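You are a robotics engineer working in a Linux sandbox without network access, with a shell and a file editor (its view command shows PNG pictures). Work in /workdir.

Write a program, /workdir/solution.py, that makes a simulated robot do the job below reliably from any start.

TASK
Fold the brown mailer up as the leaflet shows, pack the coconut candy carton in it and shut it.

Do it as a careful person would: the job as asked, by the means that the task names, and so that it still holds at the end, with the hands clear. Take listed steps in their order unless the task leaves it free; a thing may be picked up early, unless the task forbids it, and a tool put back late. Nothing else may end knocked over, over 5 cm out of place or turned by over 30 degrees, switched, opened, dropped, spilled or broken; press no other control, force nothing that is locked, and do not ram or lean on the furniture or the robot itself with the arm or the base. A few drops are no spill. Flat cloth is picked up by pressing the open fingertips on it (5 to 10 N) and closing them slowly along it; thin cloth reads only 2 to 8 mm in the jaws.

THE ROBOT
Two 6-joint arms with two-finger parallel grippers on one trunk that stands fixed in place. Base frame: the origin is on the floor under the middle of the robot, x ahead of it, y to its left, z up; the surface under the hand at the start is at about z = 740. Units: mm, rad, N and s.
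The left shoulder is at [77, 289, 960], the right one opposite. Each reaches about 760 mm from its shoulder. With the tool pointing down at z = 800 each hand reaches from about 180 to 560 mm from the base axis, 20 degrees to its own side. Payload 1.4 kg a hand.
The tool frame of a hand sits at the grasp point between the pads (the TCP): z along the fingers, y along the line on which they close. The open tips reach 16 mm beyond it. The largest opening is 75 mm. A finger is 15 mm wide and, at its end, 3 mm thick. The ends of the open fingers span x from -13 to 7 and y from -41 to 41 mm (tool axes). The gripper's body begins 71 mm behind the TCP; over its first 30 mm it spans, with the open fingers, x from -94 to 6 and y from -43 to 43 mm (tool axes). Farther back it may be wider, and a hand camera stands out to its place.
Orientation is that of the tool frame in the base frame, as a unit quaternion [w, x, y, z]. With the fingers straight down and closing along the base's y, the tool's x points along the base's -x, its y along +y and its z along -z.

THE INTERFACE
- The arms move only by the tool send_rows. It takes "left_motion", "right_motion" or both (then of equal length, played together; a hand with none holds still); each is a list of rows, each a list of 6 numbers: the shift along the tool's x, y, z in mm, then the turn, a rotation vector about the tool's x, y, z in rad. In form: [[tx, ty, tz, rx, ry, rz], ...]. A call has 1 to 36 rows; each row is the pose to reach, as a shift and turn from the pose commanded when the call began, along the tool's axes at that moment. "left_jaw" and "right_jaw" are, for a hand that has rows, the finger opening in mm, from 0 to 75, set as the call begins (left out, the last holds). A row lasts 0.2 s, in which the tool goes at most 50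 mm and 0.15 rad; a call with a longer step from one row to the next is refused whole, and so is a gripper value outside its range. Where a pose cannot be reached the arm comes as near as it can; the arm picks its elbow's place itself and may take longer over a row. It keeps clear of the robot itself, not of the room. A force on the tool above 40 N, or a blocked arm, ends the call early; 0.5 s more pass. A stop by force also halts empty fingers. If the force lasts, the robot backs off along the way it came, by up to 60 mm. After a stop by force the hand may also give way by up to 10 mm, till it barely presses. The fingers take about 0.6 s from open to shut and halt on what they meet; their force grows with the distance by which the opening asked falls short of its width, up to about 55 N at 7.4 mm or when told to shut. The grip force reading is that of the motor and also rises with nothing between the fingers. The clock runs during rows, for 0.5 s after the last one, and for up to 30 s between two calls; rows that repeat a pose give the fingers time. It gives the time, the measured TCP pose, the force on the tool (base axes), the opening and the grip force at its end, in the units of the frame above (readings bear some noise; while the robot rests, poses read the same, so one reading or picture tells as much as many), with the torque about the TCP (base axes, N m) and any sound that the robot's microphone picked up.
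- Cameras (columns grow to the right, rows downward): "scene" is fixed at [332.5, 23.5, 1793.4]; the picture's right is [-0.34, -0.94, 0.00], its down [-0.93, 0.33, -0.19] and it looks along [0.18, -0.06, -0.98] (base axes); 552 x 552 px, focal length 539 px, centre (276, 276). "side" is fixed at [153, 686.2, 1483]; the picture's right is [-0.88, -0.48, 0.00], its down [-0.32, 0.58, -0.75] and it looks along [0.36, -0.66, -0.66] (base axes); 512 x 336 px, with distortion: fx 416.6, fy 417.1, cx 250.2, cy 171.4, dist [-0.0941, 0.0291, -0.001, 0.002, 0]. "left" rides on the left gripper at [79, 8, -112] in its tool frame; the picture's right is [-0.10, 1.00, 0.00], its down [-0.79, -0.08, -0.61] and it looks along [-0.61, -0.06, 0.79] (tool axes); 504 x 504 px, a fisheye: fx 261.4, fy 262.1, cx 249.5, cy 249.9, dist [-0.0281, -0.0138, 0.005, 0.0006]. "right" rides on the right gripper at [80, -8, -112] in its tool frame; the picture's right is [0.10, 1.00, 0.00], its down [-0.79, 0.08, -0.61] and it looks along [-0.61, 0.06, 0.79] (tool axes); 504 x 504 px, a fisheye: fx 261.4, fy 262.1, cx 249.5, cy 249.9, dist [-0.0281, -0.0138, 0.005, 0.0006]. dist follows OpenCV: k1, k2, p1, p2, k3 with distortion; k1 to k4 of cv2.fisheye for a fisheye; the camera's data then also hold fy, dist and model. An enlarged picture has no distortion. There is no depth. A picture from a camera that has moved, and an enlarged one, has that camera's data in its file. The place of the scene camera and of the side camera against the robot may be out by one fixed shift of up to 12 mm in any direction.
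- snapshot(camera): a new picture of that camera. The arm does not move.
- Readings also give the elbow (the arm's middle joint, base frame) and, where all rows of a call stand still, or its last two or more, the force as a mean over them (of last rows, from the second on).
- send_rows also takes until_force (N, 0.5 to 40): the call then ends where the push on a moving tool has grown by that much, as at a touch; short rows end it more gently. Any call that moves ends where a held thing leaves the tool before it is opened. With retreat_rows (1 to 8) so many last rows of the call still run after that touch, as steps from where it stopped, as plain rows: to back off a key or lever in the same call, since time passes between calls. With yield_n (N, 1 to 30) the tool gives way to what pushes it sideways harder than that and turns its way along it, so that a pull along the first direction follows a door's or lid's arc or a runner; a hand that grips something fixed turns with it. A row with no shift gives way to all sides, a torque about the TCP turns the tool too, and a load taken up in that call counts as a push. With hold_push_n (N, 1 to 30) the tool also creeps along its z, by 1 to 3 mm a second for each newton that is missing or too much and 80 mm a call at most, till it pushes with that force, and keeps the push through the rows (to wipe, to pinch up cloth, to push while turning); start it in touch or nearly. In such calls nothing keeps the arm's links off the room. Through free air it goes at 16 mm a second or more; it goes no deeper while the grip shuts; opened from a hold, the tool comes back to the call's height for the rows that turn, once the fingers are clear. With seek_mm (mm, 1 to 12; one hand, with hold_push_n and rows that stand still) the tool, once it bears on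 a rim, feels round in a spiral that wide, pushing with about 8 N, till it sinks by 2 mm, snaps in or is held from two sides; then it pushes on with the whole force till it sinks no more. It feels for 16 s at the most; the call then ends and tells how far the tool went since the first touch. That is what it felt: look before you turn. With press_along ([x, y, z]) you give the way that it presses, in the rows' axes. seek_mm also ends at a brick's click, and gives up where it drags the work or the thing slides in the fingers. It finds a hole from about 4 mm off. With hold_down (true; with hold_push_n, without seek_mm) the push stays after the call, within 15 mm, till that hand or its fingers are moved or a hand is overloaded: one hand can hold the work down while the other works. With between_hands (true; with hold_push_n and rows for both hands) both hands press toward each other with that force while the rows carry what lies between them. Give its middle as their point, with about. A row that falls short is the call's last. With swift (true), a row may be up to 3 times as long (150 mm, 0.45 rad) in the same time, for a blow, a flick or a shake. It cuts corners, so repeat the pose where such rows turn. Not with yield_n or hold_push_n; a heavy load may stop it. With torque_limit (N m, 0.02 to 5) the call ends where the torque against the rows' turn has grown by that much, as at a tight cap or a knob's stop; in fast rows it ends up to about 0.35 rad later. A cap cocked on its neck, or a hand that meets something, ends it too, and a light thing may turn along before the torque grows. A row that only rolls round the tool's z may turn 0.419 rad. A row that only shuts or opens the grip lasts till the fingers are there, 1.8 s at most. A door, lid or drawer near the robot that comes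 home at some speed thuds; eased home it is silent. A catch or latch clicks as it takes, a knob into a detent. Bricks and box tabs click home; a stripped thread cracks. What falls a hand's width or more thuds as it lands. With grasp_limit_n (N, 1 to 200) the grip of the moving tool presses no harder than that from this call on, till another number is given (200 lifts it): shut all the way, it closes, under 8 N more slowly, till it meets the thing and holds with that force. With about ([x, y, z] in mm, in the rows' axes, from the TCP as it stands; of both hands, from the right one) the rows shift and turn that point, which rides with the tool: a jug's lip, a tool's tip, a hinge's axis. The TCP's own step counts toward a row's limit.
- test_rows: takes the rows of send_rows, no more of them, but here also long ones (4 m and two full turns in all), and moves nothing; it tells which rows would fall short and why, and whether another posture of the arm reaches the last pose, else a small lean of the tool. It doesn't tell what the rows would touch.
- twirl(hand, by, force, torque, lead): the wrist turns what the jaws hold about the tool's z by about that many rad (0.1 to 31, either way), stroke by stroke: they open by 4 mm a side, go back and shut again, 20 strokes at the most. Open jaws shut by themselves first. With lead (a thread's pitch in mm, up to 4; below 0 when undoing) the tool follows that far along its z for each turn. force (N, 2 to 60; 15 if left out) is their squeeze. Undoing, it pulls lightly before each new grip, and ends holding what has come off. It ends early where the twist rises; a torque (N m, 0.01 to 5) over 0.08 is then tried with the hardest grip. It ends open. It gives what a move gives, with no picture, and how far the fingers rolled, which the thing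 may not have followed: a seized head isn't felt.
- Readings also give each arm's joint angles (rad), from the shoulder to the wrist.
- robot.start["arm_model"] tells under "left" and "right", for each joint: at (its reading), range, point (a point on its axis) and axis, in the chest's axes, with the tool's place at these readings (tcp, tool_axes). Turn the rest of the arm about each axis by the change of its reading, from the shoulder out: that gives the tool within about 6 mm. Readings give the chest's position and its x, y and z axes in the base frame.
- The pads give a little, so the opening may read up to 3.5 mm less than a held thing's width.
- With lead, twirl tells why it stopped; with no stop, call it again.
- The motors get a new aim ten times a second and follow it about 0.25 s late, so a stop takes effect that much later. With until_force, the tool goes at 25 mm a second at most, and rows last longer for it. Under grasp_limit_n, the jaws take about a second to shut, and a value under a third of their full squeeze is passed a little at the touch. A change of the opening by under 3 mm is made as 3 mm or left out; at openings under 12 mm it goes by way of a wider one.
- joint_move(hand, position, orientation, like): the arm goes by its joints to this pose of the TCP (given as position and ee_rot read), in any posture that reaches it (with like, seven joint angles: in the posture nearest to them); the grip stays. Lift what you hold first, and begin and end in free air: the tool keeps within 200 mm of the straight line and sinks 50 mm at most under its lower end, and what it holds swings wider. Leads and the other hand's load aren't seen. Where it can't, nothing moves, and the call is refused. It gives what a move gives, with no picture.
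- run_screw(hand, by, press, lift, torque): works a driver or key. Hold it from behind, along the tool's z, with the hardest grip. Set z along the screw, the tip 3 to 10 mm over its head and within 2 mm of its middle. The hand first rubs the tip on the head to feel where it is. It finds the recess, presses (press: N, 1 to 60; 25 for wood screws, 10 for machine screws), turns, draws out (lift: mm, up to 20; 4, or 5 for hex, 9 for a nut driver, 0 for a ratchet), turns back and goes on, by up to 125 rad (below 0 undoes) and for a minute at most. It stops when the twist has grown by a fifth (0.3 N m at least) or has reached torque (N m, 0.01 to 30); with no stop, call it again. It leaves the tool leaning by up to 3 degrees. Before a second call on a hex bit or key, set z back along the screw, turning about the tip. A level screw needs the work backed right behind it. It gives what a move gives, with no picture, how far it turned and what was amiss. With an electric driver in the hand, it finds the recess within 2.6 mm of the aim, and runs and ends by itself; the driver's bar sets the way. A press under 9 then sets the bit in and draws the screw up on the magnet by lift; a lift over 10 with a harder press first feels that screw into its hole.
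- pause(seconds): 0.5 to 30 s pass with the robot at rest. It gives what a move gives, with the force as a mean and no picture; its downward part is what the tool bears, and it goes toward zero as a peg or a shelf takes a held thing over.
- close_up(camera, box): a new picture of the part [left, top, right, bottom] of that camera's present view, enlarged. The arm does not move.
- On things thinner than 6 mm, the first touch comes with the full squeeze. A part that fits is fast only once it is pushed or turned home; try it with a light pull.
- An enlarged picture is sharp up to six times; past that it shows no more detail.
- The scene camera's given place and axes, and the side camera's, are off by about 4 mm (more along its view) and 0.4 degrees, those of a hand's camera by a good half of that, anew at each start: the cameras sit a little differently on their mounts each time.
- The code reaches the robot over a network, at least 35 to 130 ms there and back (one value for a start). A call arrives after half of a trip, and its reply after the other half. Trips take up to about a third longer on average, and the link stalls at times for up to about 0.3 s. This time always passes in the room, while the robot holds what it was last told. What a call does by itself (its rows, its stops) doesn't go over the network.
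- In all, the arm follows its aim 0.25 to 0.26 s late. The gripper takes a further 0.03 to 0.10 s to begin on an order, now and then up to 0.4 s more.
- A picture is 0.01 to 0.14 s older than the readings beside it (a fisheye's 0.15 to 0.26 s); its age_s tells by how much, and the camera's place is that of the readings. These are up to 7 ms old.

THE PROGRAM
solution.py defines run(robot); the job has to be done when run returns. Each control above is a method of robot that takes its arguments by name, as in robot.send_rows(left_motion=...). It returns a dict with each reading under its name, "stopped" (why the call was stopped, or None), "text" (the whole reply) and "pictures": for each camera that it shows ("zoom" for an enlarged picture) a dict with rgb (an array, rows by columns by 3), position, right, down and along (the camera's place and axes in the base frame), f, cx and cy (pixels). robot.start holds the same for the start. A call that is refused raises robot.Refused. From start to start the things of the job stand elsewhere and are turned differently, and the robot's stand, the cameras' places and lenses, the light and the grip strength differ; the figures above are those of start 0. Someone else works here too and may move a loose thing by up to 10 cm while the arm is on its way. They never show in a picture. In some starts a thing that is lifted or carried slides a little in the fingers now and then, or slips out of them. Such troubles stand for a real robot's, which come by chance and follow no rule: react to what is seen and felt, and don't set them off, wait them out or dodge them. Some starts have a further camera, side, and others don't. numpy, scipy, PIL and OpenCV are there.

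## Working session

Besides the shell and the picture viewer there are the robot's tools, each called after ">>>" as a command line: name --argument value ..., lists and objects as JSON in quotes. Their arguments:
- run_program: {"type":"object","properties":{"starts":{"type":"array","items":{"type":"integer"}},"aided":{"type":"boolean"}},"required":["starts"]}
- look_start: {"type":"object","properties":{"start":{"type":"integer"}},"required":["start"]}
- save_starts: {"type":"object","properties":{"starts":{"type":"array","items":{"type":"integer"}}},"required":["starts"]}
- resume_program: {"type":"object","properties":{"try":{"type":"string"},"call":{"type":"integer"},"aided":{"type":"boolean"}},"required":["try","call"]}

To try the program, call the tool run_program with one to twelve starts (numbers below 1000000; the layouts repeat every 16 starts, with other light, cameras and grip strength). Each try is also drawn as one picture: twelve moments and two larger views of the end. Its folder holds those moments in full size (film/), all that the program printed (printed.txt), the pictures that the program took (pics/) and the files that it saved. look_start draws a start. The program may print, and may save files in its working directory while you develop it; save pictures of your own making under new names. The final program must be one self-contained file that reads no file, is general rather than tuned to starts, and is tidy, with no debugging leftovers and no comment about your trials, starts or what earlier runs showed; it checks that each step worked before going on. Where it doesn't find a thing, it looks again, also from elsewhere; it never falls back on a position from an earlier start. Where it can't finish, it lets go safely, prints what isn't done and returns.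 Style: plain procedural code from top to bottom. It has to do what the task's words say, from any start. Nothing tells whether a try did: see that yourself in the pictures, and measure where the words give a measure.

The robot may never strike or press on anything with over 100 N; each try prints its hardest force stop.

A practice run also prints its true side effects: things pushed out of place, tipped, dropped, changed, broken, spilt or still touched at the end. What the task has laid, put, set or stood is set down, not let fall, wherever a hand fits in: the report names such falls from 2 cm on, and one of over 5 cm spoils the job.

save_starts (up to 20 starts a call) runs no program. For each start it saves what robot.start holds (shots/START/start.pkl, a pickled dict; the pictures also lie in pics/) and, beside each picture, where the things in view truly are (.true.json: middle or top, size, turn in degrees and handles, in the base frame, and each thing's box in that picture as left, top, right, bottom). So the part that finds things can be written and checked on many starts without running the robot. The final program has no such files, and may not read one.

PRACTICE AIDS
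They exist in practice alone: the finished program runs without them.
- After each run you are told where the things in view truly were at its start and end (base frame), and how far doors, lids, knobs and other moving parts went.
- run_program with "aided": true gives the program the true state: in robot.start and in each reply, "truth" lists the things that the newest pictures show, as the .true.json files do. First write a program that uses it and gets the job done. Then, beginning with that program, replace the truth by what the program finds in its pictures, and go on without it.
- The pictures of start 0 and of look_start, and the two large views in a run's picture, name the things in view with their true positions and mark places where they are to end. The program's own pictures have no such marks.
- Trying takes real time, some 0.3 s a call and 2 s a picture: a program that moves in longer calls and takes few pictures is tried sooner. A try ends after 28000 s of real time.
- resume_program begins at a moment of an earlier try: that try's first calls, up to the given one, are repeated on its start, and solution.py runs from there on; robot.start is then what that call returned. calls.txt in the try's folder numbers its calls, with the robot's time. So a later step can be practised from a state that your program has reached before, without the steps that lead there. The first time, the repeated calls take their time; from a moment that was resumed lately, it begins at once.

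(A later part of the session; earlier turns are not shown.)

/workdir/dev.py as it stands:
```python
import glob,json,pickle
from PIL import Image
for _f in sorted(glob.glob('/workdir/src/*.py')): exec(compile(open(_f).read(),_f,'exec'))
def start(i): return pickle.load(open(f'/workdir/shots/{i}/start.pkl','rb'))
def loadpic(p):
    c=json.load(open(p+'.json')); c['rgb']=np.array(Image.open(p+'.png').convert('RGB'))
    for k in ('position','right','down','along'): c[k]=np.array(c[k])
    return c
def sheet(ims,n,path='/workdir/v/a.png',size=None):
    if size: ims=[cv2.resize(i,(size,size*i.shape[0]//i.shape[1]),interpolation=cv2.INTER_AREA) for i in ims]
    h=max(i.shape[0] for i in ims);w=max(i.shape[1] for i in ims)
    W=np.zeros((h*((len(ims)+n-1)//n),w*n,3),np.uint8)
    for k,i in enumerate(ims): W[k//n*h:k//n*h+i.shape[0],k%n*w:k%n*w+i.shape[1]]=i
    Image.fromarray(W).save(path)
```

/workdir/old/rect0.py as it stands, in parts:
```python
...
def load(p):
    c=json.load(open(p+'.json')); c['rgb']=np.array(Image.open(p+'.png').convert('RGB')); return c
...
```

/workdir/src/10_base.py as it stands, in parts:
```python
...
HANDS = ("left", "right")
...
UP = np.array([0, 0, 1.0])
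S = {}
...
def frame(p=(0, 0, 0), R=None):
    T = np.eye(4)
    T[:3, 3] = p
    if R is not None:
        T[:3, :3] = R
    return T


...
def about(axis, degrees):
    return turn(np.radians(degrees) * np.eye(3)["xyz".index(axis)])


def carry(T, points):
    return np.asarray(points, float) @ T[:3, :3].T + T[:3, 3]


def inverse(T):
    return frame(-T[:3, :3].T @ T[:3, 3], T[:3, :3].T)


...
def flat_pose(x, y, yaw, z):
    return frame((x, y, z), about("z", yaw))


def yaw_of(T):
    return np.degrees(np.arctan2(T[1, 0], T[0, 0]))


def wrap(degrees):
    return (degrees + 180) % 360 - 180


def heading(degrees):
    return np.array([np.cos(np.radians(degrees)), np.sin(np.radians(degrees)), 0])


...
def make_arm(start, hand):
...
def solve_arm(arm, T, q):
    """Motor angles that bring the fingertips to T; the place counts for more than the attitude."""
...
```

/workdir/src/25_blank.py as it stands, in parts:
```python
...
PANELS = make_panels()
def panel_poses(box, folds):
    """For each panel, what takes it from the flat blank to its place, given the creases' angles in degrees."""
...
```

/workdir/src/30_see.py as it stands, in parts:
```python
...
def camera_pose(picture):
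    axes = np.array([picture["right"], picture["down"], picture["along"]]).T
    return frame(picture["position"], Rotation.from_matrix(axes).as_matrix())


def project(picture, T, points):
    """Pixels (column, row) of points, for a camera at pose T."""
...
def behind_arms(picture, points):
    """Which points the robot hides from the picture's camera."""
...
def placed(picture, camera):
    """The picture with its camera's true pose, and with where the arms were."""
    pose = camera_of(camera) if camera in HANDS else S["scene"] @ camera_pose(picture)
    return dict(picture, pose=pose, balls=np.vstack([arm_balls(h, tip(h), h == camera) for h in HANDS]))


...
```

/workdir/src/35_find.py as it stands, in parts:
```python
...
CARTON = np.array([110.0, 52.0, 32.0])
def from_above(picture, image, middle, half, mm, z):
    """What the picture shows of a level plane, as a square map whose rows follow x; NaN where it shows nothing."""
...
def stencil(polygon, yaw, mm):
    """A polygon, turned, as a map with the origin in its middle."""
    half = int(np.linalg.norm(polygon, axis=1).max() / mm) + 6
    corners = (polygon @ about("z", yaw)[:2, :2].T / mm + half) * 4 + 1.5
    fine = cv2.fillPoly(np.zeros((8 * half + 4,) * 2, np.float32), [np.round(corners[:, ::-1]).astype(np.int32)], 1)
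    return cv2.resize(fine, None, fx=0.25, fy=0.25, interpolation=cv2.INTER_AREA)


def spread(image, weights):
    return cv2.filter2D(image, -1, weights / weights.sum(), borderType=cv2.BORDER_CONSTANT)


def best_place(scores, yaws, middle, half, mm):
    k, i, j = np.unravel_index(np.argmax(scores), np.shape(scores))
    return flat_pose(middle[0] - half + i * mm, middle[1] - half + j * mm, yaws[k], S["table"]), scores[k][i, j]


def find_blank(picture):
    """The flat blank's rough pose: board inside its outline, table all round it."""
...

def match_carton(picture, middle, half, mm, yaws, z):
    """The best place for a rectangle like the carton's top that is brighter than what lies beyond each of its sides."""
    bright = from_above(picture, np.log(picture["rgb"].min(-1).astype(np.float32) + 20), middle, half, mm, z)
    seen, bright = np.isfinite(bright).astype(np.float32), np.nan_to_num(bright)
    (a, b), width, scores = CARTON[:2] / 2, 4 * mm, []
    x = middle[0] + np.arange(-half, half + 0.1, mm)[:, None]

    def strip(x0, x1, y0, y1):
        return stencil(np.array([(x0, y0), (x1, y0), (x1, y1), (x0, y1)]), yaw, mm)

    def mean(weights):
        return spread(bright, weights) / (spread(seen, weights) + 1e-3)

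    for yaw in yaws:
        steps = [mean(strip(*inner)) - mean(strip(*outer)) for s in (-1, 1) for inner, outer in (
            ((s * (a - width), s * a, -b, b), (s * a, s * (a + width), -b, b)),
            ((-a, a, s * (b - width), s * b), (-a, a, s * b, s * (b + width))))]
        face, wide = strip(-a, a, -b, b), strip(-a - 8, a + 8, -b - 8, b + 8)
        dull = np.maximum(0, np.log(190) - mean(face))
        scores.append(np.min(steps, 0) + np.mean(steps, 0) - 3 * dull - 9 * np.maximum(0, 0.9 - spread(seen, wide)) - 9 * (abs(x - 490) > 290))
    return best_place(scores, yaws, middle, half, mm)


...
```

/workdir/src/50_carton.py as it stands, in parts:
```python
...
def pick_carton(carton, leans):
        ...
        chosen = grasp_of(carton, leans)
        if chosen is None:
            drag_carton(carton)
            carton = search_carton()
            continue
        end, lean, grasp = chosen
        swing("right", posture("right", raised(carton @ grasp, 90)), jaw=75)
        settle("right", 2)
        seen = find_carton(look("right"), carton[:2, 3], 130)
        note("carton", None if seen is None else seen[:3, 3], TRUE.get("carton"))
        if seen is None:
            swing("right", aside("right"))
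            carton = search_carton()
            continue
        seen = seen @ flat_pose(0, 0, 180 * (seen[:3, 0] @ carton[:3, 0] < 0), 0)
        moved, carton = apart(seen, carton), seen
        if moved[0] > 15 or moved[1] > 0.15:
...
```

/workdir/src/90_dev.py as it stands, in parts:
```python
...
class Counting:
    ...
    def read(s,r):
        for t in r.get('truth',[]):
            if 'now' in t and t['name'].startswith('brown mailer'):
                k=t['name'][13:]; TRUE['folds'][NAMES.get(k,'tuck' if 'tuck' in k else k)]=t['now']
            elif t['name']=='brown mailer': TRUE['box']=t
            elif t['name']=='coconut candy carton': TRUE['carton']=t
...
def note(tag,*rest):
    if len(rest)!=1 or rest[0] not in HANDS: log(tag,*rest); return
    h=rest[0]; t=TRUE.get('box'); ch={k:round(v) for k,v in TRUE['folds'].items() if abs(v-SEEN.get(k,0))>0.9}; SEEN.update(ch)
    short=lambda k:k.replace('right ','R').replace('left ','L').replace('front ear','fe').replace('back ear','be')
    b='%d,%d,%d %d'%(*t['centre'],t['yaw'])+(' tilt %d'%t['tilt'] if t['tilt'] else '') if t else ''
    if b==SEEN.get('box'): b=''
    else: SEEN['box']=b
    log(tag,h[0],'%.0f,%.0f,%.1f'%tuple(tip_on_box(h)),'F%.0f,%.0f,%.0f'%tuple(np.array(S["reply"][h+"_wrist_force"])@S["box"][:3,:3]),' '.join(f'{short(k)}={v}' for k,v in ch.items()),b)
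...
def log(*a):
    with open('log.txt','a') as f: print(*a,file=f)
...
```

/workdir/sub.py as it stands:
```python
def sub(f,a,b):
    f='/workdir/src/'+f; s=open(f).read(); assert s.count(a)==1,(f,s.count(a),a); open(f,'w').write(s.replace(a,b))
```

```bash
cd /workdir; for s in 10 14 12; do echo "--- $s"; cut -c1-200 runs/050_start$s/log.txt | grep -v "^ \+-\?[0-9]" | head -24; done; echo; cut -c1-150 runs/050_start0/log.txt | grep -v "^ \+-\?[0-9]" | grep -v "^pushed [0-9.]* [0-9.]* . [-0-9,.]* F[-0-9,]* *$"
```

```text
--- 10
## calibrate
moved 0.0
calibrated 0.84 [6, 6] [440.3 181.4 741. ] -77.9 [-0.5  0.1  0.1  0.1 -1.1 -0.6 -0.   0.1  0.6 -0.   0.8 -1.   0.3 -0.6  0.1  0.3  0.1 -0.7 -0.1  0.5  0.2 -0.1 -1.2 -0.3  0.6 -0.  -0.  -0.2  0.2  0.5 
gauge [-1.7  3.4  1. ] 0.1
== s1 call 49 t 80
## park
carton score 1.38
carton score 1.39
carton score 1.25
carton [595. -85. 741.] {'name': 'coconut candy carton', 'centre': [582.0, -122.0, 756.0], 'size': [110.0, 52.0, 32.0], 'yaw': 65.0, 'tilt': 0, 'foot_top_z': [740.0, 772.0]}
carton score 1.45
carton [ 575. -134.  741.] {'name': 'coconut candy carton', 'centre': [582.0, -122.0, 756.0], 'size': [110.0, 52.0, 32.0], 'yaw': 65.0, 'tilt': 0, 'foot_top_z': [740.0, 772.0]}
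carton score 1.24
carton [595. -83. 741.] {'name': 'coconut candy carton', 'centre': [582.0, -122.0, 756.0], 'size': [110.0, 52.0, 32.0], 'yaw': 65.0, 'tilt': 0, 'foot_top_z': [740.0, 772.0]}
carton score 1.46
carton [ 577. -132.  741.] {'name': 'coconut candy carton', 'centre': [582.0, -122.0, 756.0], 'size': [110.0, 52.0, 32.0], 'yaw': 65.0, 'tilt': 0, 'foot_top_z': [740.0, 772.0]}
carton score 1.24
carton [596. -84. 741.] {'name': 'coconut candy carton', 'centre': [582.0, -122.0, 756.0], 'size': [110.0, 52.0, 32.0], 'yaw': 65.0, 'tilt': 0, 'foot_top_z': [740.0, 772.0]}
carton score 1.33
carton [ 577. -132.  741.] {'name': 'coconut candy carton', 'centre': [582.0, -122.0, 756.0], 'size': [110.0, 52.0, 32.0], 'yaw': 65.0, 'tilt': 0, 'foot_top_z': [740.0, 772.0]}
carton score 1.23
carton [ 584. -114.  741.] {'name': 'coconut candy carton', 'centre': [582.0, -122.0, 756.0], 'size': [110.0, 52.0, 32.0], 'yaw': 65.0, 'tilt': 0, 'foot_top_z': [740.0, 772.0]}
FAILED the carton could not be picked up
end 92 150.7 {'name': 'coconut candy carton', 'centre': [582.0, -122.0, 756.0], 'size': [110.0, 52.0, 32.0], 'yaw': 65.0, 'tilt': 0, 'foot_top_z': [740.0, 772.0]} {'front': 0.0, 'left front ear': -0.0
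--- 14
## calibrate
moved 0.0
calibrated 0.79 [6, 6] [427.2 310.6 741.1] -98.6 [ 0.5  0.  -0.3 -0.4 -0.3  1.2  0.6 -0.2  1.5 -0.4  0.7 -1.2 -0.3 -1.  -0.1  0.2 -0.  -0.1 -0.2  0.  -0.5 -0.3 -0.1  0.4  0.1  0.   0.5 -0.8 -0.6  0.6 
gauge [ 7.2 -9.4  1.1] -0.6
== s1 call 48 t 74
## park
carton score 1.14
carton score 1.14
FAILED a move ended early: stopped in row 4 (right hand): the force on the tool passed its limit at 40 N (the readings are from after the stop); the commanded pose is now the measured one
end 64 117.1 {'name': 'coconut candy carton', 'centre': [710.0, 30.0, 756.0], 'size': [110.0, 52.0, 32.0], 'yaw': -115.0, 'tilt': 0, 'foot_top_z': [740.0, 772.0]} {'front': 0.0, 'left front ear': -0.0
--- 12
## calibrate
moved 0.0
calibrated 0.94 [6, 6] [284.9  40.2 740.8] -82.4 [ 0.1 -0.2 -0.  -0.3 -0.2 -0.1  0.6  1.   1.   0.  -0.4 -0.9  0.2 -0.9 -0.   0.3 -0.2 -0.6  0.1  0.2  0.2  0.2  0.4  0.9 -0.   0.   0.2 -0.2 -0.   0.9 
gauge [-2.1 -0.8  0.8] -0.4
== s1 call 48 t 76
## park
carton score 1.57
carton score 0.51
carton None {'name': 'coconut candy carton', 'centre': [444.0, -179.0, 756.0], 'size': [110.0, 52.0, 32.0], 'yaw': 9.0, 'tilt': 0, 'foot_top_z': [740.0, 772.0]}
carton score 1.57
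carton score 0.73
carton [ 465.  -175.   740.8] {'name': 'coconut candy carton', 'centre': [444.0, -179.0, 756.0], 'size': [110.0, 52.0, 32.0], 'yaw': 9.0, 'tilt': 0, 'foot_top_z': [740.0, 772.0]}
carton score 0.99
carton [ 417.  -183.   740.8] {'name': 'coconut candy carton', 'centre': [444.0, -179.0, 756.0], 'size': [110.0, 52.0, 32.0], 'yaw': 9.0, 'tilt': 0, 'foot_top_z': [740.0, 772.0]}
carton score 0.54
carton None {'name': 'coconut candy carton', 'centre': [444.0, -179.0, 756.0], 'size': [110.0, 52.0, 32.0], 'yaw': 9.0, 'tilt': 0, 'foot_top_z': [740.0, 772.0]}
carton score 1.57
carton score 0.66
carton None {'name': 'coconut candy carton', 'centre': [444.0, -179.0, 756.0], 'size': [110.0, 52.0, 32.0], 'yaw': 9.0, 'tilt': 0, 'foot_top_z': [740.0, 772.0]}
carton score 1.57
carton score 0.57
carton None {'name': 'coconut candy carton', 'centre': [444.0, -179.0, 756.0], 'size': [110.0, 52.0, 32.0], 'yaw': 9.0, 'tilt': 0, 'foot_top_z': [740.0, 772.0]}
carton score 1.57
carton score 0.38

## calibrate
moved 0.0
calibrated 0.90 [6, 6] [444.7  59.  741.2] -32.7 [-0.5  0.2  0.4  0.7  0.1  0.5  0.4 -0.9  1.6  0.3 -0.8 -1.1 -0.1 -1.5  0.1  0.3 -0.3 -0.4  0.2 -0.2 
gauge [-1.3  5.   1.2] 1.3
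== s1 call 50 t 82
## park
carton score 1.40
carton score 0.64
carton None {'name': 'coconut candy carton', 'centre': [342.0, -154.0, 756.0], 'size': [110.0, 52.0, 32.0], 'yaw': 0.0, 'tilt': 0, 'foot_top_z': [740.
carton score 1.40
carton score 0.69
carton None {'name': 'coconut candy carton', 'centre': [342.0, -154.0, 756.0], 'size': [110.0, 52.0, 32.0], 'yaw': 0.0, 'tilt': 0, 'foot_top_z': [740.
carton score 1.39
carton score 0.84
carton [ 362.  -152.   741.2] {'name': 'coconut candy carton', 'centre': [342.0, -154.0, 756.0], 'size': [110.0, 52.0, 32.0], 'yaw': 0.0, 'tilt': 0, '
gripped 52.1 r 47,-219,14.9 F-2,-4,1  446,54,741 -34
== s2 call 84 t 140
## place
look90 job l -341,183,207.6 F0,1,1  
slid l -179,110,45.3 F-1,-1,-3  432,17,742 -11
look98 job l -120,209,44.1 F1,0,-2  
slid l -97,217,50.0 F-1,1,-1  412,1,742 -2
look106 job l -52,246,47.3 F-1,1,-2  
== s3 call 106 t 161
## calibrate
moved 0.1
calibrated 1.26 [16, 16] [410.9   4.2 742.2] -1.4 [-0.5  0.1  0.1  0.6  0.1  0.5  0.5  0.2  1.3  0.3 -0.9 -0.8 -0.1 -1.4  0.1  0.3 -0.1 -0.4  0.1 -0.3
gauge [-1.1  3.2  2.2] 0.6
== s4 call 176 t 269
## loosen
look182 job r -67,-216,158.6 F2,1,1  
look192 job r -64,-217,158.0 F3,1,1  412,1,741 -3
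edge r -28,-102,2.8 F-5,-14,4  
pried 50 96 r -18,-38,53.7 F-0,-0,-2  412,1,741 -2
look206 job r -66,-216,159.4 F3,1,-0  
edge r -27,-101,2.4 F-6,-15,4  
pried 50 99 r -19,-36,53.4 F1,-0,-2  
look220 job r -66,-215,160.0 F4,1,1  
edge r -28,-101,3.0 F-6,-14,5  
pried 49 97 r -22,-37,51.7 F2,1,-1  
look234 job r -65,-217,159.4 F5,1,-0  
edge r -27,-101,2.4 F-5,-14,5  
pried 57 19 r -27,-97,22.3 F0,-13,-4 front=19 
look248 job r -65,-217,159.8 F4,1,1 front=5 
edge r -23,-102,1.8 F-5,-10,5 front=3 
pried 56 54 r -23,-79,47.2 F1,-6,-1 front=54 
look260 job r -66,-216,159.2 F4,0,1 front=27 
== s5 call 261 t 381
## back
seesaw r -28,-101,1.0 F1,2,6 front=15 411,-1,757 -2 tilt 15
look280 job r -22,-31,-1.0 F0,0,18 front=20 back=6 lid=6 tuck=1 411,-1,741 -2
pushed 119.3 1.0 l -30,-34,176.3 F-6,3,-1 back=110 lid=10 tuck=3 
pushed 121.9 0.7 l -28,-42,171.6 F-8,4,-0 back=113 
held 122.1 l -26,-42,171.3 F-7,3,-0 back=114 lid=9 
  short left 0.3 8.4 [-23.  36.  81.  85.  37. -33.]
look290 job l -77,299,190.9 F3,2,1 back=60 lid=1 tuck=2 
pushed 142.4 8.3 l -27,16,36.9 F-5,6,8 Lbe=-6 back=138 Rbe=-6 
pushed 144.6 9.0 l -27,15,34.7 F-5,6,8 Lbe=-12 back=141 lid=-1 Rbe=-12 
pushed 145.6 9.8 l -27,14,33.7 F-5,6,9 Lbe=-15 back=142 lid=-3 Rbe=-15 tuck=0 
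pushed 145.8 11.1 l -28,13,33.5 F-2,5,9 Lbe=-16 Rbe=-16 
pushed 145.4 11.6 l -27,13,33.8 F-3,6,9 Lbe=-17 Rbe=-17 
held 145.8 l -27,12,33.2 F-2,5,9 Lbe=-19 back=143 Rbe=-19 
look309 job l -74,215,160.4 F4,3,1 Lbe=-7 back=83 lid=1 Rbe=-7 
== s6 call 309 t 444
## front
look316 job r -64,-217,159.5 F3,1,1  
look325 job r -65,-217,159.2 F3,0,0  
pushed 141.6 8.5 r -30,-25,29.1 F-5,-8,10 Lfe=-5 front=138 Rfe=-5 
pushed 144.7 9.3 r -29,-23,27.2 F-4,-8,11 Lfe=-14 front=142 Rfe=-14 
pushed 145.1 10.2 r -29,-23,26.6 F-4,-8,11 Lfe=-16 Rfe=-16 
pushed 145.3 10.9 r -30,-23,25.9 F-4,-7,11 Lfe=-17 Rfe=-17 
pushed 145.6 11.6 r -29,-22,25.9 F-3,-8,11 Lfe=-19 front=144 Rfe=-19 
pushed 145.7 12.2 r -29,-22,25.5 F-5,-8,11 Lfe=-22 Rfe=-22 
held 148.3 r -30,-21,23.5 F-4,-7,11 Lfe=-28 front=147 Rfe=-28 412,-1,741 -2
look345 job r -64,-216,161.8 F3,0,1 Lfe=-12 front=86 Rfe=-12 
== s7 call 345 t 490
## ears
grip 2.4 l -46,-57,30.8 F2,-7,-1 front=89 back=82 411,1,742 -2 tilt 1
look361 job r 214,-62,160.8 F-2,-4,-1 front=90 back=81 437,-4,742 -91
behind r 121,80,10.0 F1,7,-4 Rbe=-5 436,-4,742 -91
pushed 36 156.2 r 60,43,20.9 F0,3,-4 back=72 Rbe=150 436,-5,742 -92
held r 60,43,21.3 F1,3,-3 back=70 
look374 job r 216,-62,159.7 F2,3,0 Rbe=87 
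behind r 119,-86,23.8 F1,1,3  
pushed 35 152.5 r 62,-38,24.0 F2,-2,1 Rfe=154 436,-4,742 -92
held r 62,-39,23.9 F2,-2,1 Rfe=155 
look387 job r 215,-65,158.1 F-0,5,-0 Rfe=90 436,-5,742 -92
look393 job l -213,-75,159.9 F-1,3,0 front=87 436,-5,741 -92
grip 2.4 r 47,-59,31.2 F1,-5,1 front=90 434,-6,742 -93
look407 job l -212,-72,158.5 F3,-5,-1  440,-2,741 -91
behind l -119,85,8.3 F-1,-1,-3 Lbe=-4 
pushed 39 153.8 l -58,43,22.6 F-1,1,2 Lbe=154 back=71 439,-1,741 -91
held l -59,46,22.2 F-0,0,1 Lbe=156 back=68 
look420 job l -214,-70,161.0 F-2,2,1 Lbe=90 
behind l -119,-86,23.6 F-1,2,1  
pushed 37 154.4 l -60,-38,23.4 F-0,3,-0 Lfe=154 
held l -59,-39,23.5 F0,3,-0 Lfe=155 
look433 job l -218,-71,159.8 F0,4,-0 Lfe=90 
== s8 call 433 t 600
## raise
tilted r 53,-56,34.8 F-2,4,-0 Router=5 441,-6,750 -92 tilt 5
under l -196,3,12.7 F-4,5,-5 Ltop=4 Louter=9 Linner=4 Router=1 443,-4,742 -91
held l -84,1,98.7 F-3,-4,1 Ltop=6 Louter=90 Linner=6 443,-4,741 -91
look447 job l -218,-73,161.0 F-2,4,1 Ltop=1 Louter=49 Linner=1 443,-4,742 -91
look453 job r 214,-71,159.5 F0,4,-1 front=87 Rfe=72 443,-5,741 -91
grip 2.4 l -49,-61,27.7 F-2,-6,2 Louter=48 front=89 440,-6,742 -92 tilt 1
look469 job r 216,-70,158.7 F-0,4,-0  440,-3,742 -91 tilt 1
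tilted l -48,-58,37.0 F3,4,-1 front=88 440,-6,754 -91 tilt 7
under r 197,5,16.7 F2,3,-3 front=90 Router=10 Rtop=6 Rinner=5 439,-6,742 -92
held r 80,-0,100.8 F1,-6,1 Rfe=73 Router=0 Rtop=27 Rinner=-1 439,-6,741 -92
look484 job r 215,-63,159.7 F2,4,0  439,-6,742 -92
== s9 call 484 t 661
## lock
look492 job r 217,-63,159.8 F3,4,0 back=84 Rwing=1 
roll r 89,-11,51.5 F1,0,3  
down r 94,-12,36.1 F0,0,2  
astride r 83,-2,16.3 F4,-4,2 back=82 Rfe=90 
pinch 5.0 30.5 r 92,-19,1.8 F4,0,22 front=91 back=83 
open r 81,3,87.0 F1,-0,-1  440,-5,742 -91
look506 job r 218,-72,158.2 F-0,-0,-3  
seated r 88,-5,39.2 F-0,4,17 Rfe=89 
look516 job r 215,-71,158.8 F-1,4,-1  
look522 job l -212,-74,159.6 F0,4,-0 Lfe=84 front=87 439,-3,741 -92
grip 2.4 r 46,-58,30.2 F1,-4,1 Lfe=86 front=90 back=82 438,-4,742 -92
look534 job l -216,-72,159.0 F4,-6,-1  440,-5,741 -91
look542 job l -215,-69,161.4 F-1,5,2 Lfe=88 back=84 Lwing=1 440,-5,742 -91
roll l -81,1,60.7 F0,2,4 Ltop=79 Louter=90 Linner=12 Lfe=90 440,-5,741 -91
down l -84,-0,45.5 F-0,2,5 Ltop=90 Linner=25 
astride l -81,3,24.2 F-5,-4,4 Ltop=99 Linner=56 back=86 
   HEARD 551 ['heard: click, click']
pinch 11.0 33.9 l -89,-3,16.6 F-3,-2,27 Ltop=81 Linner=100 440,-6,741 -91
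open l -81,5,87.6 F-1,0,-2 Linner=98 back=88 440,-6,742 -91
look558 job l -214,-72,158.9 F1,-0,-3  440,-6,741 -91
seated l -82,-3,52.2 F-0,2,18 Ltop=95 Linner=86 Lwing=-1 lid=0 440,-6,741 -92
look568 job l -213,-76,161.4 F0,3,0 Ltop=94 441,-6,742 -92
== s10 call 568 t 764
## pack
look574 job r 216,-65,159.9 F0,4,-0  441,-7,741 -92
carton score 1.31
carton [ 364.  -428.   742.2] {'name': 'coconut candy carton', 'centre': [336.0, -432.0, 756.0], 'size': [110.0, 52.0, 32.0], 'yaw': 0.0, 'tilt': 0, '
gripped 51.4 r 425,-66,14.6 F1,2,1  
look592 job l -215,-78,159.4 F-0,3,1  
look607 job r 225,-63,159.8 F1,5,-0 Rfe=88 Rinner=0 442,1,741 -93
== s11 call 607 t 807
## tuck
grip 2.4 l -45,-57,30.3 F-1,-6,2  443,0,741 -93
look621 job r 218,-73,159.8 F2,4,1 front=89 445,-1,742 -91
gripped 2.2 r 50,67,201.2 F1,1,1  
folded r 52,139,109.2 F1,-2,7 back=85 lid=-58 tuck=149 445,-1,741 -91
held r 52,139,109.9 F0,-3,6  445,-2,741 -91
back r 51,27,178.9 F3,4,-0 back=91 lid=-1 tuck=78 445,-2,742 -91
look641 job r 214,-70,158.6 F-2,-4,-2 lid=-13 tuck=87 
== s12 call 641 t 849
## wings
half r 81,39,112.5 F2,-0,-3 lid=-6 Rwing=96 
round r 68,67,120.4 F6,-7,3 back=88 lid=-23 Rwing=108 447,0,741 -89
pinched 9.4 r 44,53,115.4 F2,-2,3 back=87 lid=-22 Rwing=137 447,1,741 -89
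held r 44,53,115.4 F1,-1,3  
look656 job r 215,-78,158.5 F2,3,0 front=88 lid=-12 Rwing=80 447,0,742 -89
look662 job l -217,-63,158.5 F1,4,0  447,0,741 -89
grip 2.4 r 46,-59,28.6 F1,-4,-1 front=89 446,0,742 -89
look676 job l -216,-69,160.9 F-1,4,1 back=88 442,-5,741 -91
half l -80,47,116.7 F-2,-0,-4 Lwing=101 lid=-9 442,-6,741 -92
round l -68,70,115.9 F-6,-7,2 back=89 Lwing=115 lid=-17 445,-8,742 -94
pinched 9.6 l -63,80,117.6 F-8,2,5 Lwing=144 lid=-11 446,-12,741 -96
held l -63,80,117.5 F-8,2,4  
look691 job l -215,-91,160.8 F-2,3,0 Lwing=81 lid=-12 445,-11,741 -95
== s13 call 691 t 901
## shut
look698 job l -210,-49,161.1 F-0,5,1  434,-31,742 -87
look704 job r 209,-85,158.8 F1,3,-0  434,-31,741 -87
look714 job r 213,-82,158.1 F1,2,0 lid=-13 437,-30,741 -89
engaged r 10,68,144.7 F-1,7,3 Linner=84 Lwing=80 tuck=72 
narrow r 11,72,142.6 F0,9,4 tuck=68 
lid 30 r 26,25,135.7 F2,7,3 Ltop=95 Rfe=86 lid=-11 401,1,741 -118
lid 50 r 17,8,136.9 F8,5,16 Lwing=47 lid=4 tuck=67 400,2,741 -119
lid 63 r 9,5,144.2 F15,-2,31 Ltop=96 Linner=83 back=86 Lwing=50 lid=8 398,7,742 -122
FAILED a move ended early: stopped in row 2 (right hand): the force on the tool passed its limit at 44 N (the readings are from after the stop); the c
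end 724 932.0 {'name': 'coconut candy carton', 'centre': [382.0, -18.0, 759.0], 'size': [110.0, 52.0, 32.0], 'yaw': 58.0, 'tilt': 0, 'foot_top_z': [74
```

```bash
cd /workdir && tail -8 runs/050_start14/calls.txt | cut -c1-220; python - <<'E'
from dev import *
ims=[]
for r,n in (('050_start12',-3),('050_start10',-1),('050_start10',-2)):
    f=sorted(glob.glob(f'runs/{r}/pics/*_right.png'))[n]; ims.append(np.array(Image.open(f).convert('RGB')))
f=sorted(glob.glob('runs/050_start14/film/*'))[-1]; ims.append(cv2.resize(np.array(Image.open(f).convert('RGB')),(504,504)))
sheet(ims,4,size=400); print(sorted(glob.glob('runs/050_start14/film/*'))[-3:])
E
```

```text
57 102.3 s send_rows
58 102.3 s snapshot
59 111.2 s send_rows
60 112.4 s send_rows
61 113.6 s send_rows
62 114.6 s send_rows
63 115.4 s send_rows
64 117.1 s send_rows
['runs/050_start14/film/09_98s.png', 'runs/050_start14/film/10_111s.png', 'runs/050_start14/film/11_117s.png']
```

View /workdir/v/a.png

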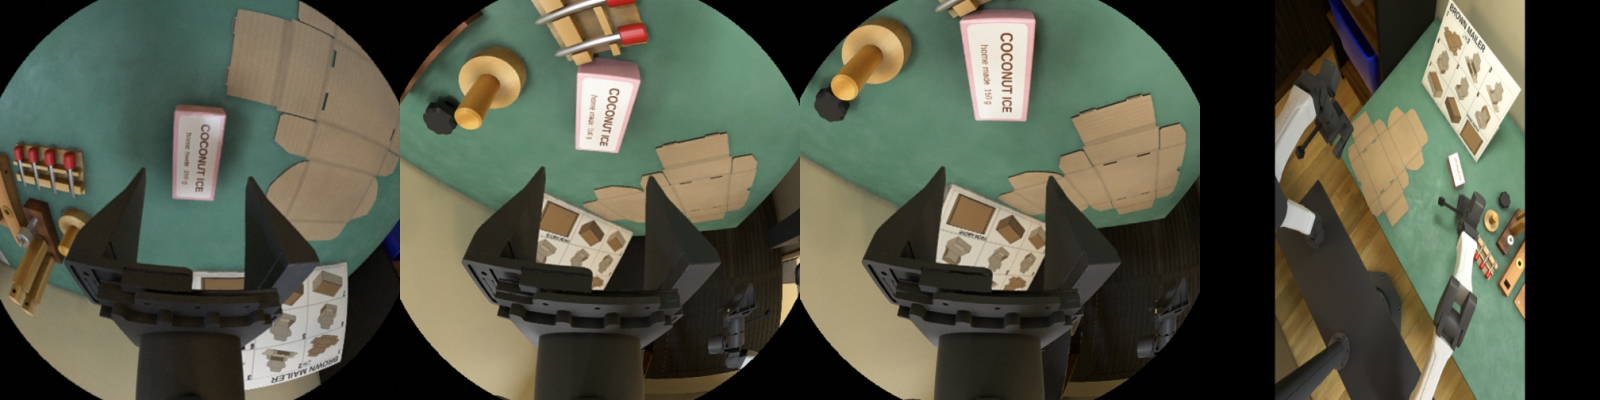

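```bash
cd /workdir && cat > c6.py <<'E'
from dev import *
ims=[]
for r,n,c in (('050_start12',-3,(444,-179)),('050_start10',-1,(582,-122)),('050_start10',-2,(582,-122))):
    d=pickle.load(open(f'runs/{r}/s1.pkl','rb')); S.update(d[0]); plain=make_arm(d[3],'right')
    p=loadpic(sorted(glob.glob(f'runs/{r}/pics/*_right.png'))[n][:-4])
    q=solve_arm(plain,camera_pose(p)@inverse(plain['camera']),np.radians([20,40,95,35,90,0]))[0]
    S['reply']=dict(S['reply']); S['reply']['right_joint angles']=np.insert(q,2,0); p=placed(p,'right')
    T,sc=match_carton(p,c,200,3,np.arange(0,180,6),773); print(T[:3,3],sc)
    top=np.stack([from_above(p,p['rgb'][...,k].astype(np.float32),c,120,0.7,773) for k in range(3)],-1); top=np.nan_to_num(top).astype(np.uint8).copy()
    P=carry(T,[(x,y,0) for x,y in ((55,26),(55,-26),(-55,-26),(-55,26))])[:,:2]; cv2.polylines(top,[((P-c+120)/0.7)[:,::-1].astype(np.int32)],True,(255,255,0),1); ims.append(top)
sheet(ims,3)
E
python c6.py; cp runs/050_start14/film/11_117s.png v/b.png
```

```text
[ 439.  -178.   740.8] 0.5801641555125601
[ 580. -112.  741.] 1.1835248470306396
[ 574. -130.  741.] 1.288886091261614
```

View /workdir/v/a.png

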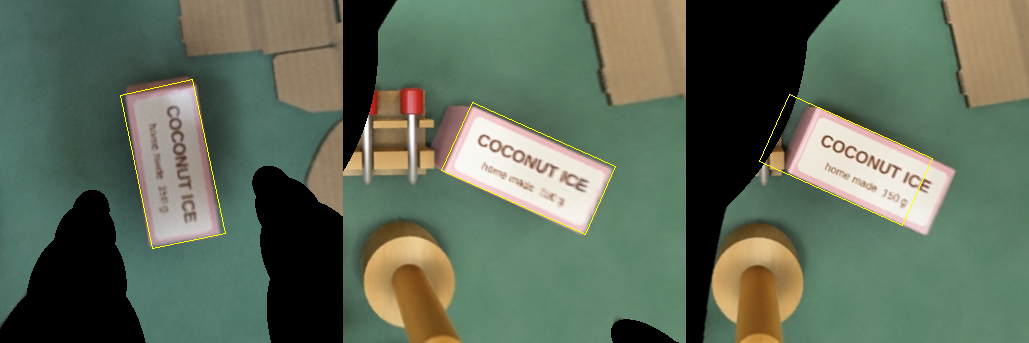

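View /workdir/v/b.png

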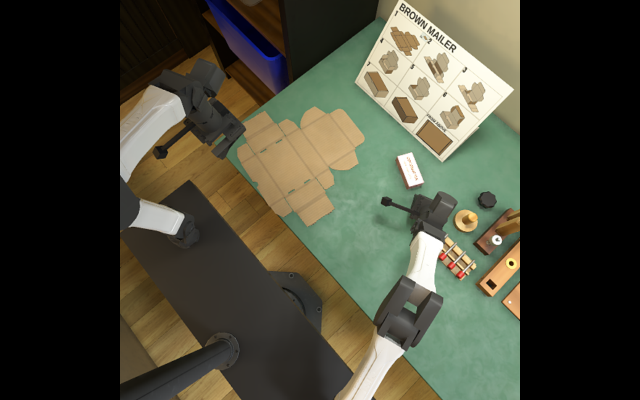

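```bash
cd /workdir && cat > ov.py <<'E'
from dev import *
import sys
def overlay(p,box,folds,col=(255,255,0),im=None):
    im=p['rgb'].copy() if im is None else im
    for n,P in panel_poses(box,folds).items():
        o=PANELS[n][3]; o=np.concatenate([np.linspace(u,v,int(np.linalg.norm(v-u)/6)+2) for u,v in zip(o,np.roll(o,-1,0))]); W=carry(P,np.c_[o,np.full(len(o),1.5)])
        for u,v in project(p,p['pose'],W[~behind_arms(p,W)]).round().astype(int):
            if 0<=v<im.shape[0] and 0<=u<im.shape[1]: im[v,u]=col
    return im
if __name__=='__main__':
    ims=[]
    for n in sys.argv[2:]:
        d=pickle.load(open(f'runs/{sys.argv[1]}/look{int(n):03d}.pkl','rb'))
        for k,p in d['pics'].items(): ims.append(overlay(p,d['true_box'],d['true_folds']))
    sheet(ims,4,size=460)
E
python ov.py 050_start0 248 453 484 691
```

```text
(no output)
```

View /workdir/v/a.png

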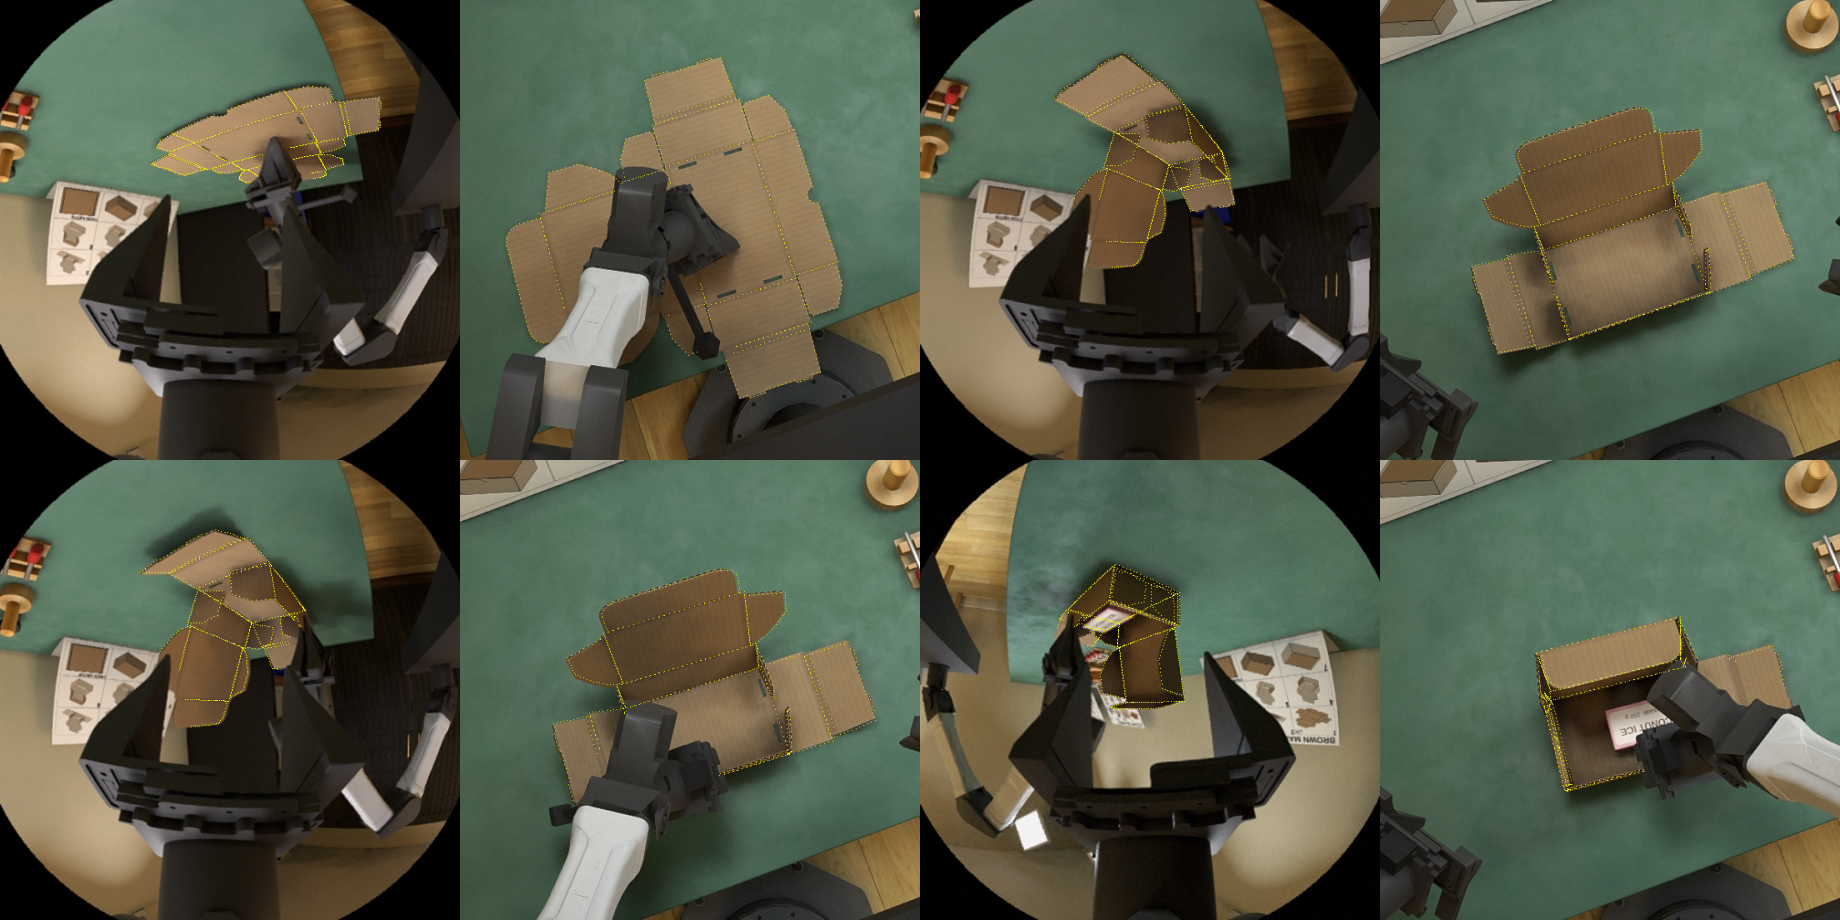

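```bash
cd /workdir && python - <<'E'
from sub import sub
s=open('src/35_find.py').read()
s=s[:s.index('def match_carton')]+'''def edge_maps(picture):
    """For twelve directions, how clearly an edge runs that way at each pixel (0 to 1): sharp, and widened for a rough search."""
    if "edges" not in picture:
        image = cv2.GaussianBlur(np.log(picture["rgb"].astype(np.float32) + 15), (0, 0), 0.8)
        gx, gy = (cv2.Sobel(image, -1, *d, scale=1 / 8) for d in ((1, 0), (0, 1)))
        xx, xy, yy = (cv2.GaussianBlur((a * b).sum(-1), (0, 0), 0.6) for a, b in ((gx, gx), (gx, gy), (gy, gy)))
        sharp = []
        for c, s, _ in (heading(15 * k) for k in range(12)):
            across, along = (np.sqrt(np.abs(v)) for v in (xx * s * s - 2 * xy * c * s + yy * c * c, xx * c * c + 2 * xy * c * s + yy * s * s))
            sharp.append(across / (across + along + 0.07))
        picture["edges"] = np.array([sharp, [cv2.GaussianBlur(cv2.dilate(m, np.ones((3, 3))), (0, 0), 1.5) for m in sharp]])
    return picture["edges"]


def edge_votes(picture, points, ways, rough=False):
    """How well the picture bears out an edge at each point: above zero for, below against, zero where it is out of view."""
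    maps = edge_maps(picture)[int(rough)]
    pixels = project(picture, picture["pose"], points)
    way = project(picture, picture["pose"], points + ways) - pixels
    k = np.round(np.arctan2(way[..., 1], way[..., 0]) * 12 / np.pi).astype(int) % 12
    u, v = np.moveaxis(np.round(pixels).astype(int), -1, 0)
    inside = (u >= 0) & (v >= 0) & (u < maps.shape[2]) & (v < maps.shape[1])
    return (maps[k, v * inside, u * inside] - 0.25) * inside * np.minimum(1, 2 * np.linalg.norm(way, axis=-1))


def slide_edges(T, views, mm, step, degrees, rough=False):
    """Shift and turn the pose T till its edges fit best. A view is a picture with the edges that show in it, in T's frame."""
    shifts = np.arange(-mm, mm + 0.01, step)
    shifts = np.stack(np.meshgrid(shifts, shifts, 0), -1).reshape(-1, 1, 3)
    found = []
    for angle in degrees:
        turned = T @ frame(R=about("z", angle))
        votes = sum(edge_votes(picture, carry(turned, points) + shifts, ways @ turned[:3, :3].T, rough).sum(1) for picture, points, ways in views)
        found.append((votes.max(), angle, frame(turned[:3, 3] + shifts[votes.argmax(), 0], turned[:3, :3])))
    votes, _, T = max(found)
    return T, votes / max(1, sum(len(points) for _, points, _ in views))


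def carton_view(picture, T):
    """The carton's edges that show in the picture."""
    eye, points, ways = carry(inverse(T), picture["pose"][:3, 3]), [], []
    middle = CARTON * UP / 2
    for axis in range(3):
        for a, b in ((-1, -1), (-1, 1), (1, -1), (1, 1)):
            corner = np.roll((0, a, b), axis)
            if np.any(corner * (eye - middle - corner * CARTON / 2) > 0):
                for s in np.arange(3 - CARTON[axis] / 2, CARTON[axis] / 2 - 2, 5):
                    points.append(middle + corner * CARTON / 2 + s * np.eye(3)[axis])
                    ways.append(np.eye(3)[axis])
    shown = ~behind_arms(picture, carry(T, points))
    return picture, np.array(points)[shown], np.array(ways)[shown]


def fit_carton(picture, T):
    for mm, step, degrees, rough in ((30, 3, range(-12, 13, 4), True), (4, 1, range(-4, 5), False)):
        T, votes = slide_edges(T, [carton_view(picture, T)], mm, step, degrees, rough)
    return T, votes


def find_carton(picture, middle, half):
    """Look for a rectangle like the carton's top that is brighter than what lies beyond each side, then fit its edges."""
    mm, yaws, (a, b), scores = 3, np.arange(0, 180, 6), CARTON[:2] / 2, []
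    image = np.where(picture["rgb"].max(-1) > 20, np.log(picture["rgb"].min(-1).astype(np.float32) + 20), np.float32(np.nan))
    bright = from_above(picture, image, middle, half, mm, S["table"] + CARTON[2])
    seen, bright = np.isfinite(bright).astype(np.float32), np.nan_to_num(bright)
    too_far = np.abs(middle[0] + np.arange(-half, half + 0.1, mm)[:, None] - 490) > 290

    def mean(yaw, x0, x1, y0, y1):
        weights = stencil(np.array([(x0, y0), (x1, y0), (x1, y1), (x0, y1)]), yaw, mm)
        share = spread(seen, weights)
        return np.where(share > 0.4, spread(bright, weights) / (share + 1e-3), np.nan)

    for yaw in yaws:
        face = mean(yaw, -a, a, -b, b)
        steps = [face - mean(yaw, *strip) for s in (-1, 1) for strip in ((s * a, s * (a + 15), -b, b), (-a, a, s * b, s * (b + 15)))]
        scores.append(np.nan_to_num(np.min(steps, 0) + np.mean(steps, 0) - 3 * np.maximum(0, np.log(150) - face)) * ~too_far)
    T, score = best_place(scores, yaws, middle, half, mm)
    T, votes = fit_carton(picture, T)
    note("carton score %.2f %.2f" % (score, votes))
    return T if score > 0.5 and votes > 0.1 else None
'''
open('src/35_find.py','w').write(s)
sub('50_carton.py','carton[:2, 3], 130)','carton[:2, 3], 190)')
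E
cat > c6.py <<'E'
from dev import *
import time,dev
dev.note=lambda *a:print(*a,end=' ')
for r,c in (('050_start12',(444,-179,9)),('050_start10',(582,-122,65)),('050_start0',(342,-154,0))):
  d=pickle.load(open(f'runs/{r}/s1.pkl','rb')); S.update(d[0]); plain=make_arm(d[3],'right'); C=d[1]['gauge']@flat_pose(*c,740)
  for f in [f for f in sorted(glob.glob(f'runs/{r}/pics/*_right.png')) if 55<int(f.split('/')[-1][:3])<(75 if r[-2:]=='t0' else 99)][:7]:
    p=loadpic(f[:-4])
    q=solve_arm(plain,camera_pose(p)@inverse(plain['camera']),np.radians([20,40,95,35,90,0]))[0]
    S['reply']=dict(S['reply']); S['reply']['right_joint angles']=np.insert(q,2,0); p=placed(p,'right')
    t=time.time(); T=find_carton(p,c,190); print(f[-13:],None if T is None else (T[:2,3]-C[:2,3],round(wrap(2*(yaw_of(T)-yaw_of(C)))/2,1)),round(time.time()-t,1))
S['table']=740; S['scene']=np.eye(4)
for i in list(range(32))+[47,63,79,95]:
    st=start(i); S.update(reply=st,arm={h:make_arm(st,h) for h in HANDS}); c=placed(st['pictures']['scene'],'scene'); tr={t['name']:t for t in json.load(open(f'shots/{i}/pics/000_scene.true.json'))['things']}
    t=time.time(); C=find_carton(c,(480,-80),430); k=tr.get('coconut candy carton'); B=find_blank(c); b=tr['brown mailer']
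    print(i,None if C is None or not k else (*(C[:2,3]-k['centre'][:2]).round().tolist(),round(wrap(2*(yaw_of(C)-k['yaw']))/2)),B is not None and np.linalg.norm(B[:2,3]-b['centre'][:2])<25,end=' | ' if i%3<2 else '\n')
print(time.time()-t)
E
python c6.py | sed 's/carton score//g'
```

```text
 1.06 0.43 064_right.png (array([1.7, 0.9]), np.float64(0.4)) 0.6
 1.06 0.44 072_right.png (array([1.7, 2.9]), np.float64(0.4)) 0.6
 1.43 0.49 079_right.png (array([0.7, 0.9]), np.float64(0.4)) 0.5
 1.06 0.43 086_right.png (array([0.7, 2.9]), np.float64(0.4)) 0.5
 1.06 0.43 096_right.png (array([0.7, 2.9]), np.float64(0.4)) 0.5
 1.29 0.40 057_right.png (array([66.9, 37.3]), np.float64(36.9)) 0.6
 1.28 0.43 079_right.png (array([1.9, 7.3]), np.float64(0.9)) 0.5
 1.27 0.39 084_right.png (array([1.9, 5.3]), np.float64(0.9)) 0.5
 1.25 0.41 089_right.png (array([0.9, 6.3]), np.float64(-0.1)) 0.5
 1.28 0.39 093_right.png (array([1.9, 4.3]), np.float64(-0.1)) 0.5
 0.00 0.00 058_right.png None 0.5
 1.15 0.43 069_right.png (array([-2.5,  0.3]), np.float64(0.7)) 0.5
 0.00 0.00 0 None True |  1.51 0.39 1 (-17.0, -8.0, 1) True |  1.45 0.43 2 (-4.0, -13.0, 1) True
 1.42 0.33 3 (0.0, -2.0, -2) True |  1.76 0.42 4 (-10.0, 2.0, 0) True |  1.27 0.46 5 (-3.0, 1.0, -1) True
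 0.66 0.43 6 (11.0, 6.0, 0) True |  1.44 0.48 7 (-7.0, -3.0, 0) True |  1.47 0.38 8 (2.0, 4.0, 0) True
 1.66 0.44 9 (3.0, 1.0, 0) True |  1.38 0.42 10 (-15.0, 2.0, 0) True |  1.75 0.49 11 (12.0, 10.0, 1) True
 0.69 0.11 12 (309.0, 487.0, 13) True |  0.00 0.10 13 None True |  1.16 0.33 14 (-14.0, -4.0, -1) True
 1.49 0.30 15 (-8.0, 13.0, 2) True |  0.00 0.00 16 None True |  1.37 0.43 17 (-5.0, -3.0, 1) True
 1.39 0.38 18 (-1.0, -7.0, -1) True |  1.65 0.36 19 (3.0, 3.0, -1) True |  1.39 0.42 20 (-9.0, -3.0, 0) True
 1.53 0.43 21 (10.0, 3.0, 0) True |  0.49 0.23 22 None True |  1.44 0.59 23 (3.0, -5.0, 0) True
 1.07 0.35 24 (12.0, -2.0, 0) True |  1.64 0.45 25 (-2.0, 17.0, 0) True |  1.38 0.42 26 (1.0, 0.0, -1) True
 1.42 0.42 27 (-4.0, 3.0, 0) True |  1.31 0.44 28 (7.0, -1.0, 0) True |  0.00 0.00 29 None True
 1.31 0.36 30 (-1.0, -8.0, -1) True |  1.46 0.45 31 (-1.0, 0.0, 0) True |  1.45 0.43 47 (4.0, 6.0, 0) True
 0.54 0.18 63 (410.0, 297.0, -24) True |  1.45 0.36 79 (6.0, -10.0, 0) True |  1.29 0.35 95 (0.0, 1.0, -1) True
2.008533000946045
```

```bash
cd /workdir && sed -i 's/score > 0.5 and votes > 0.1/score > 0.4 and votes > 0.23/' src/35_find.py && python - <<'E'
from ov import *
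ims=[]
for n in (387,393,407,433,447,453,469,704,714):
    d=pickle.load(open(f'runs/050_start0/look{n:03d}.pkl','rb')); p=d['pics']['scene']; print(n,d['true_folds']['right front ear'],end='; ')
    u,v=project(p,p['pose'],carry(d['true_box'],(60 if n<700 else 0,-20,30))).astype(int); r=110
    ims.append(cv2.resize(p['rgb'][max(0,v-r):v+r,max(0,u-r):u+r],(330,330),interpolation=cv2.INTER_CUBIC))
ims.append(cv2.resize(list(d['pics'].values())[0]['rgb'][30:330,100:400],(330,330)))
sheet(ims,5)
E
```

```text
387 89.6; 393 89.6; 407 89.5; 433 89.5; 447 89.5; 453 72.2; 469 72.3; 704 87.7; 714 87.7; 
```

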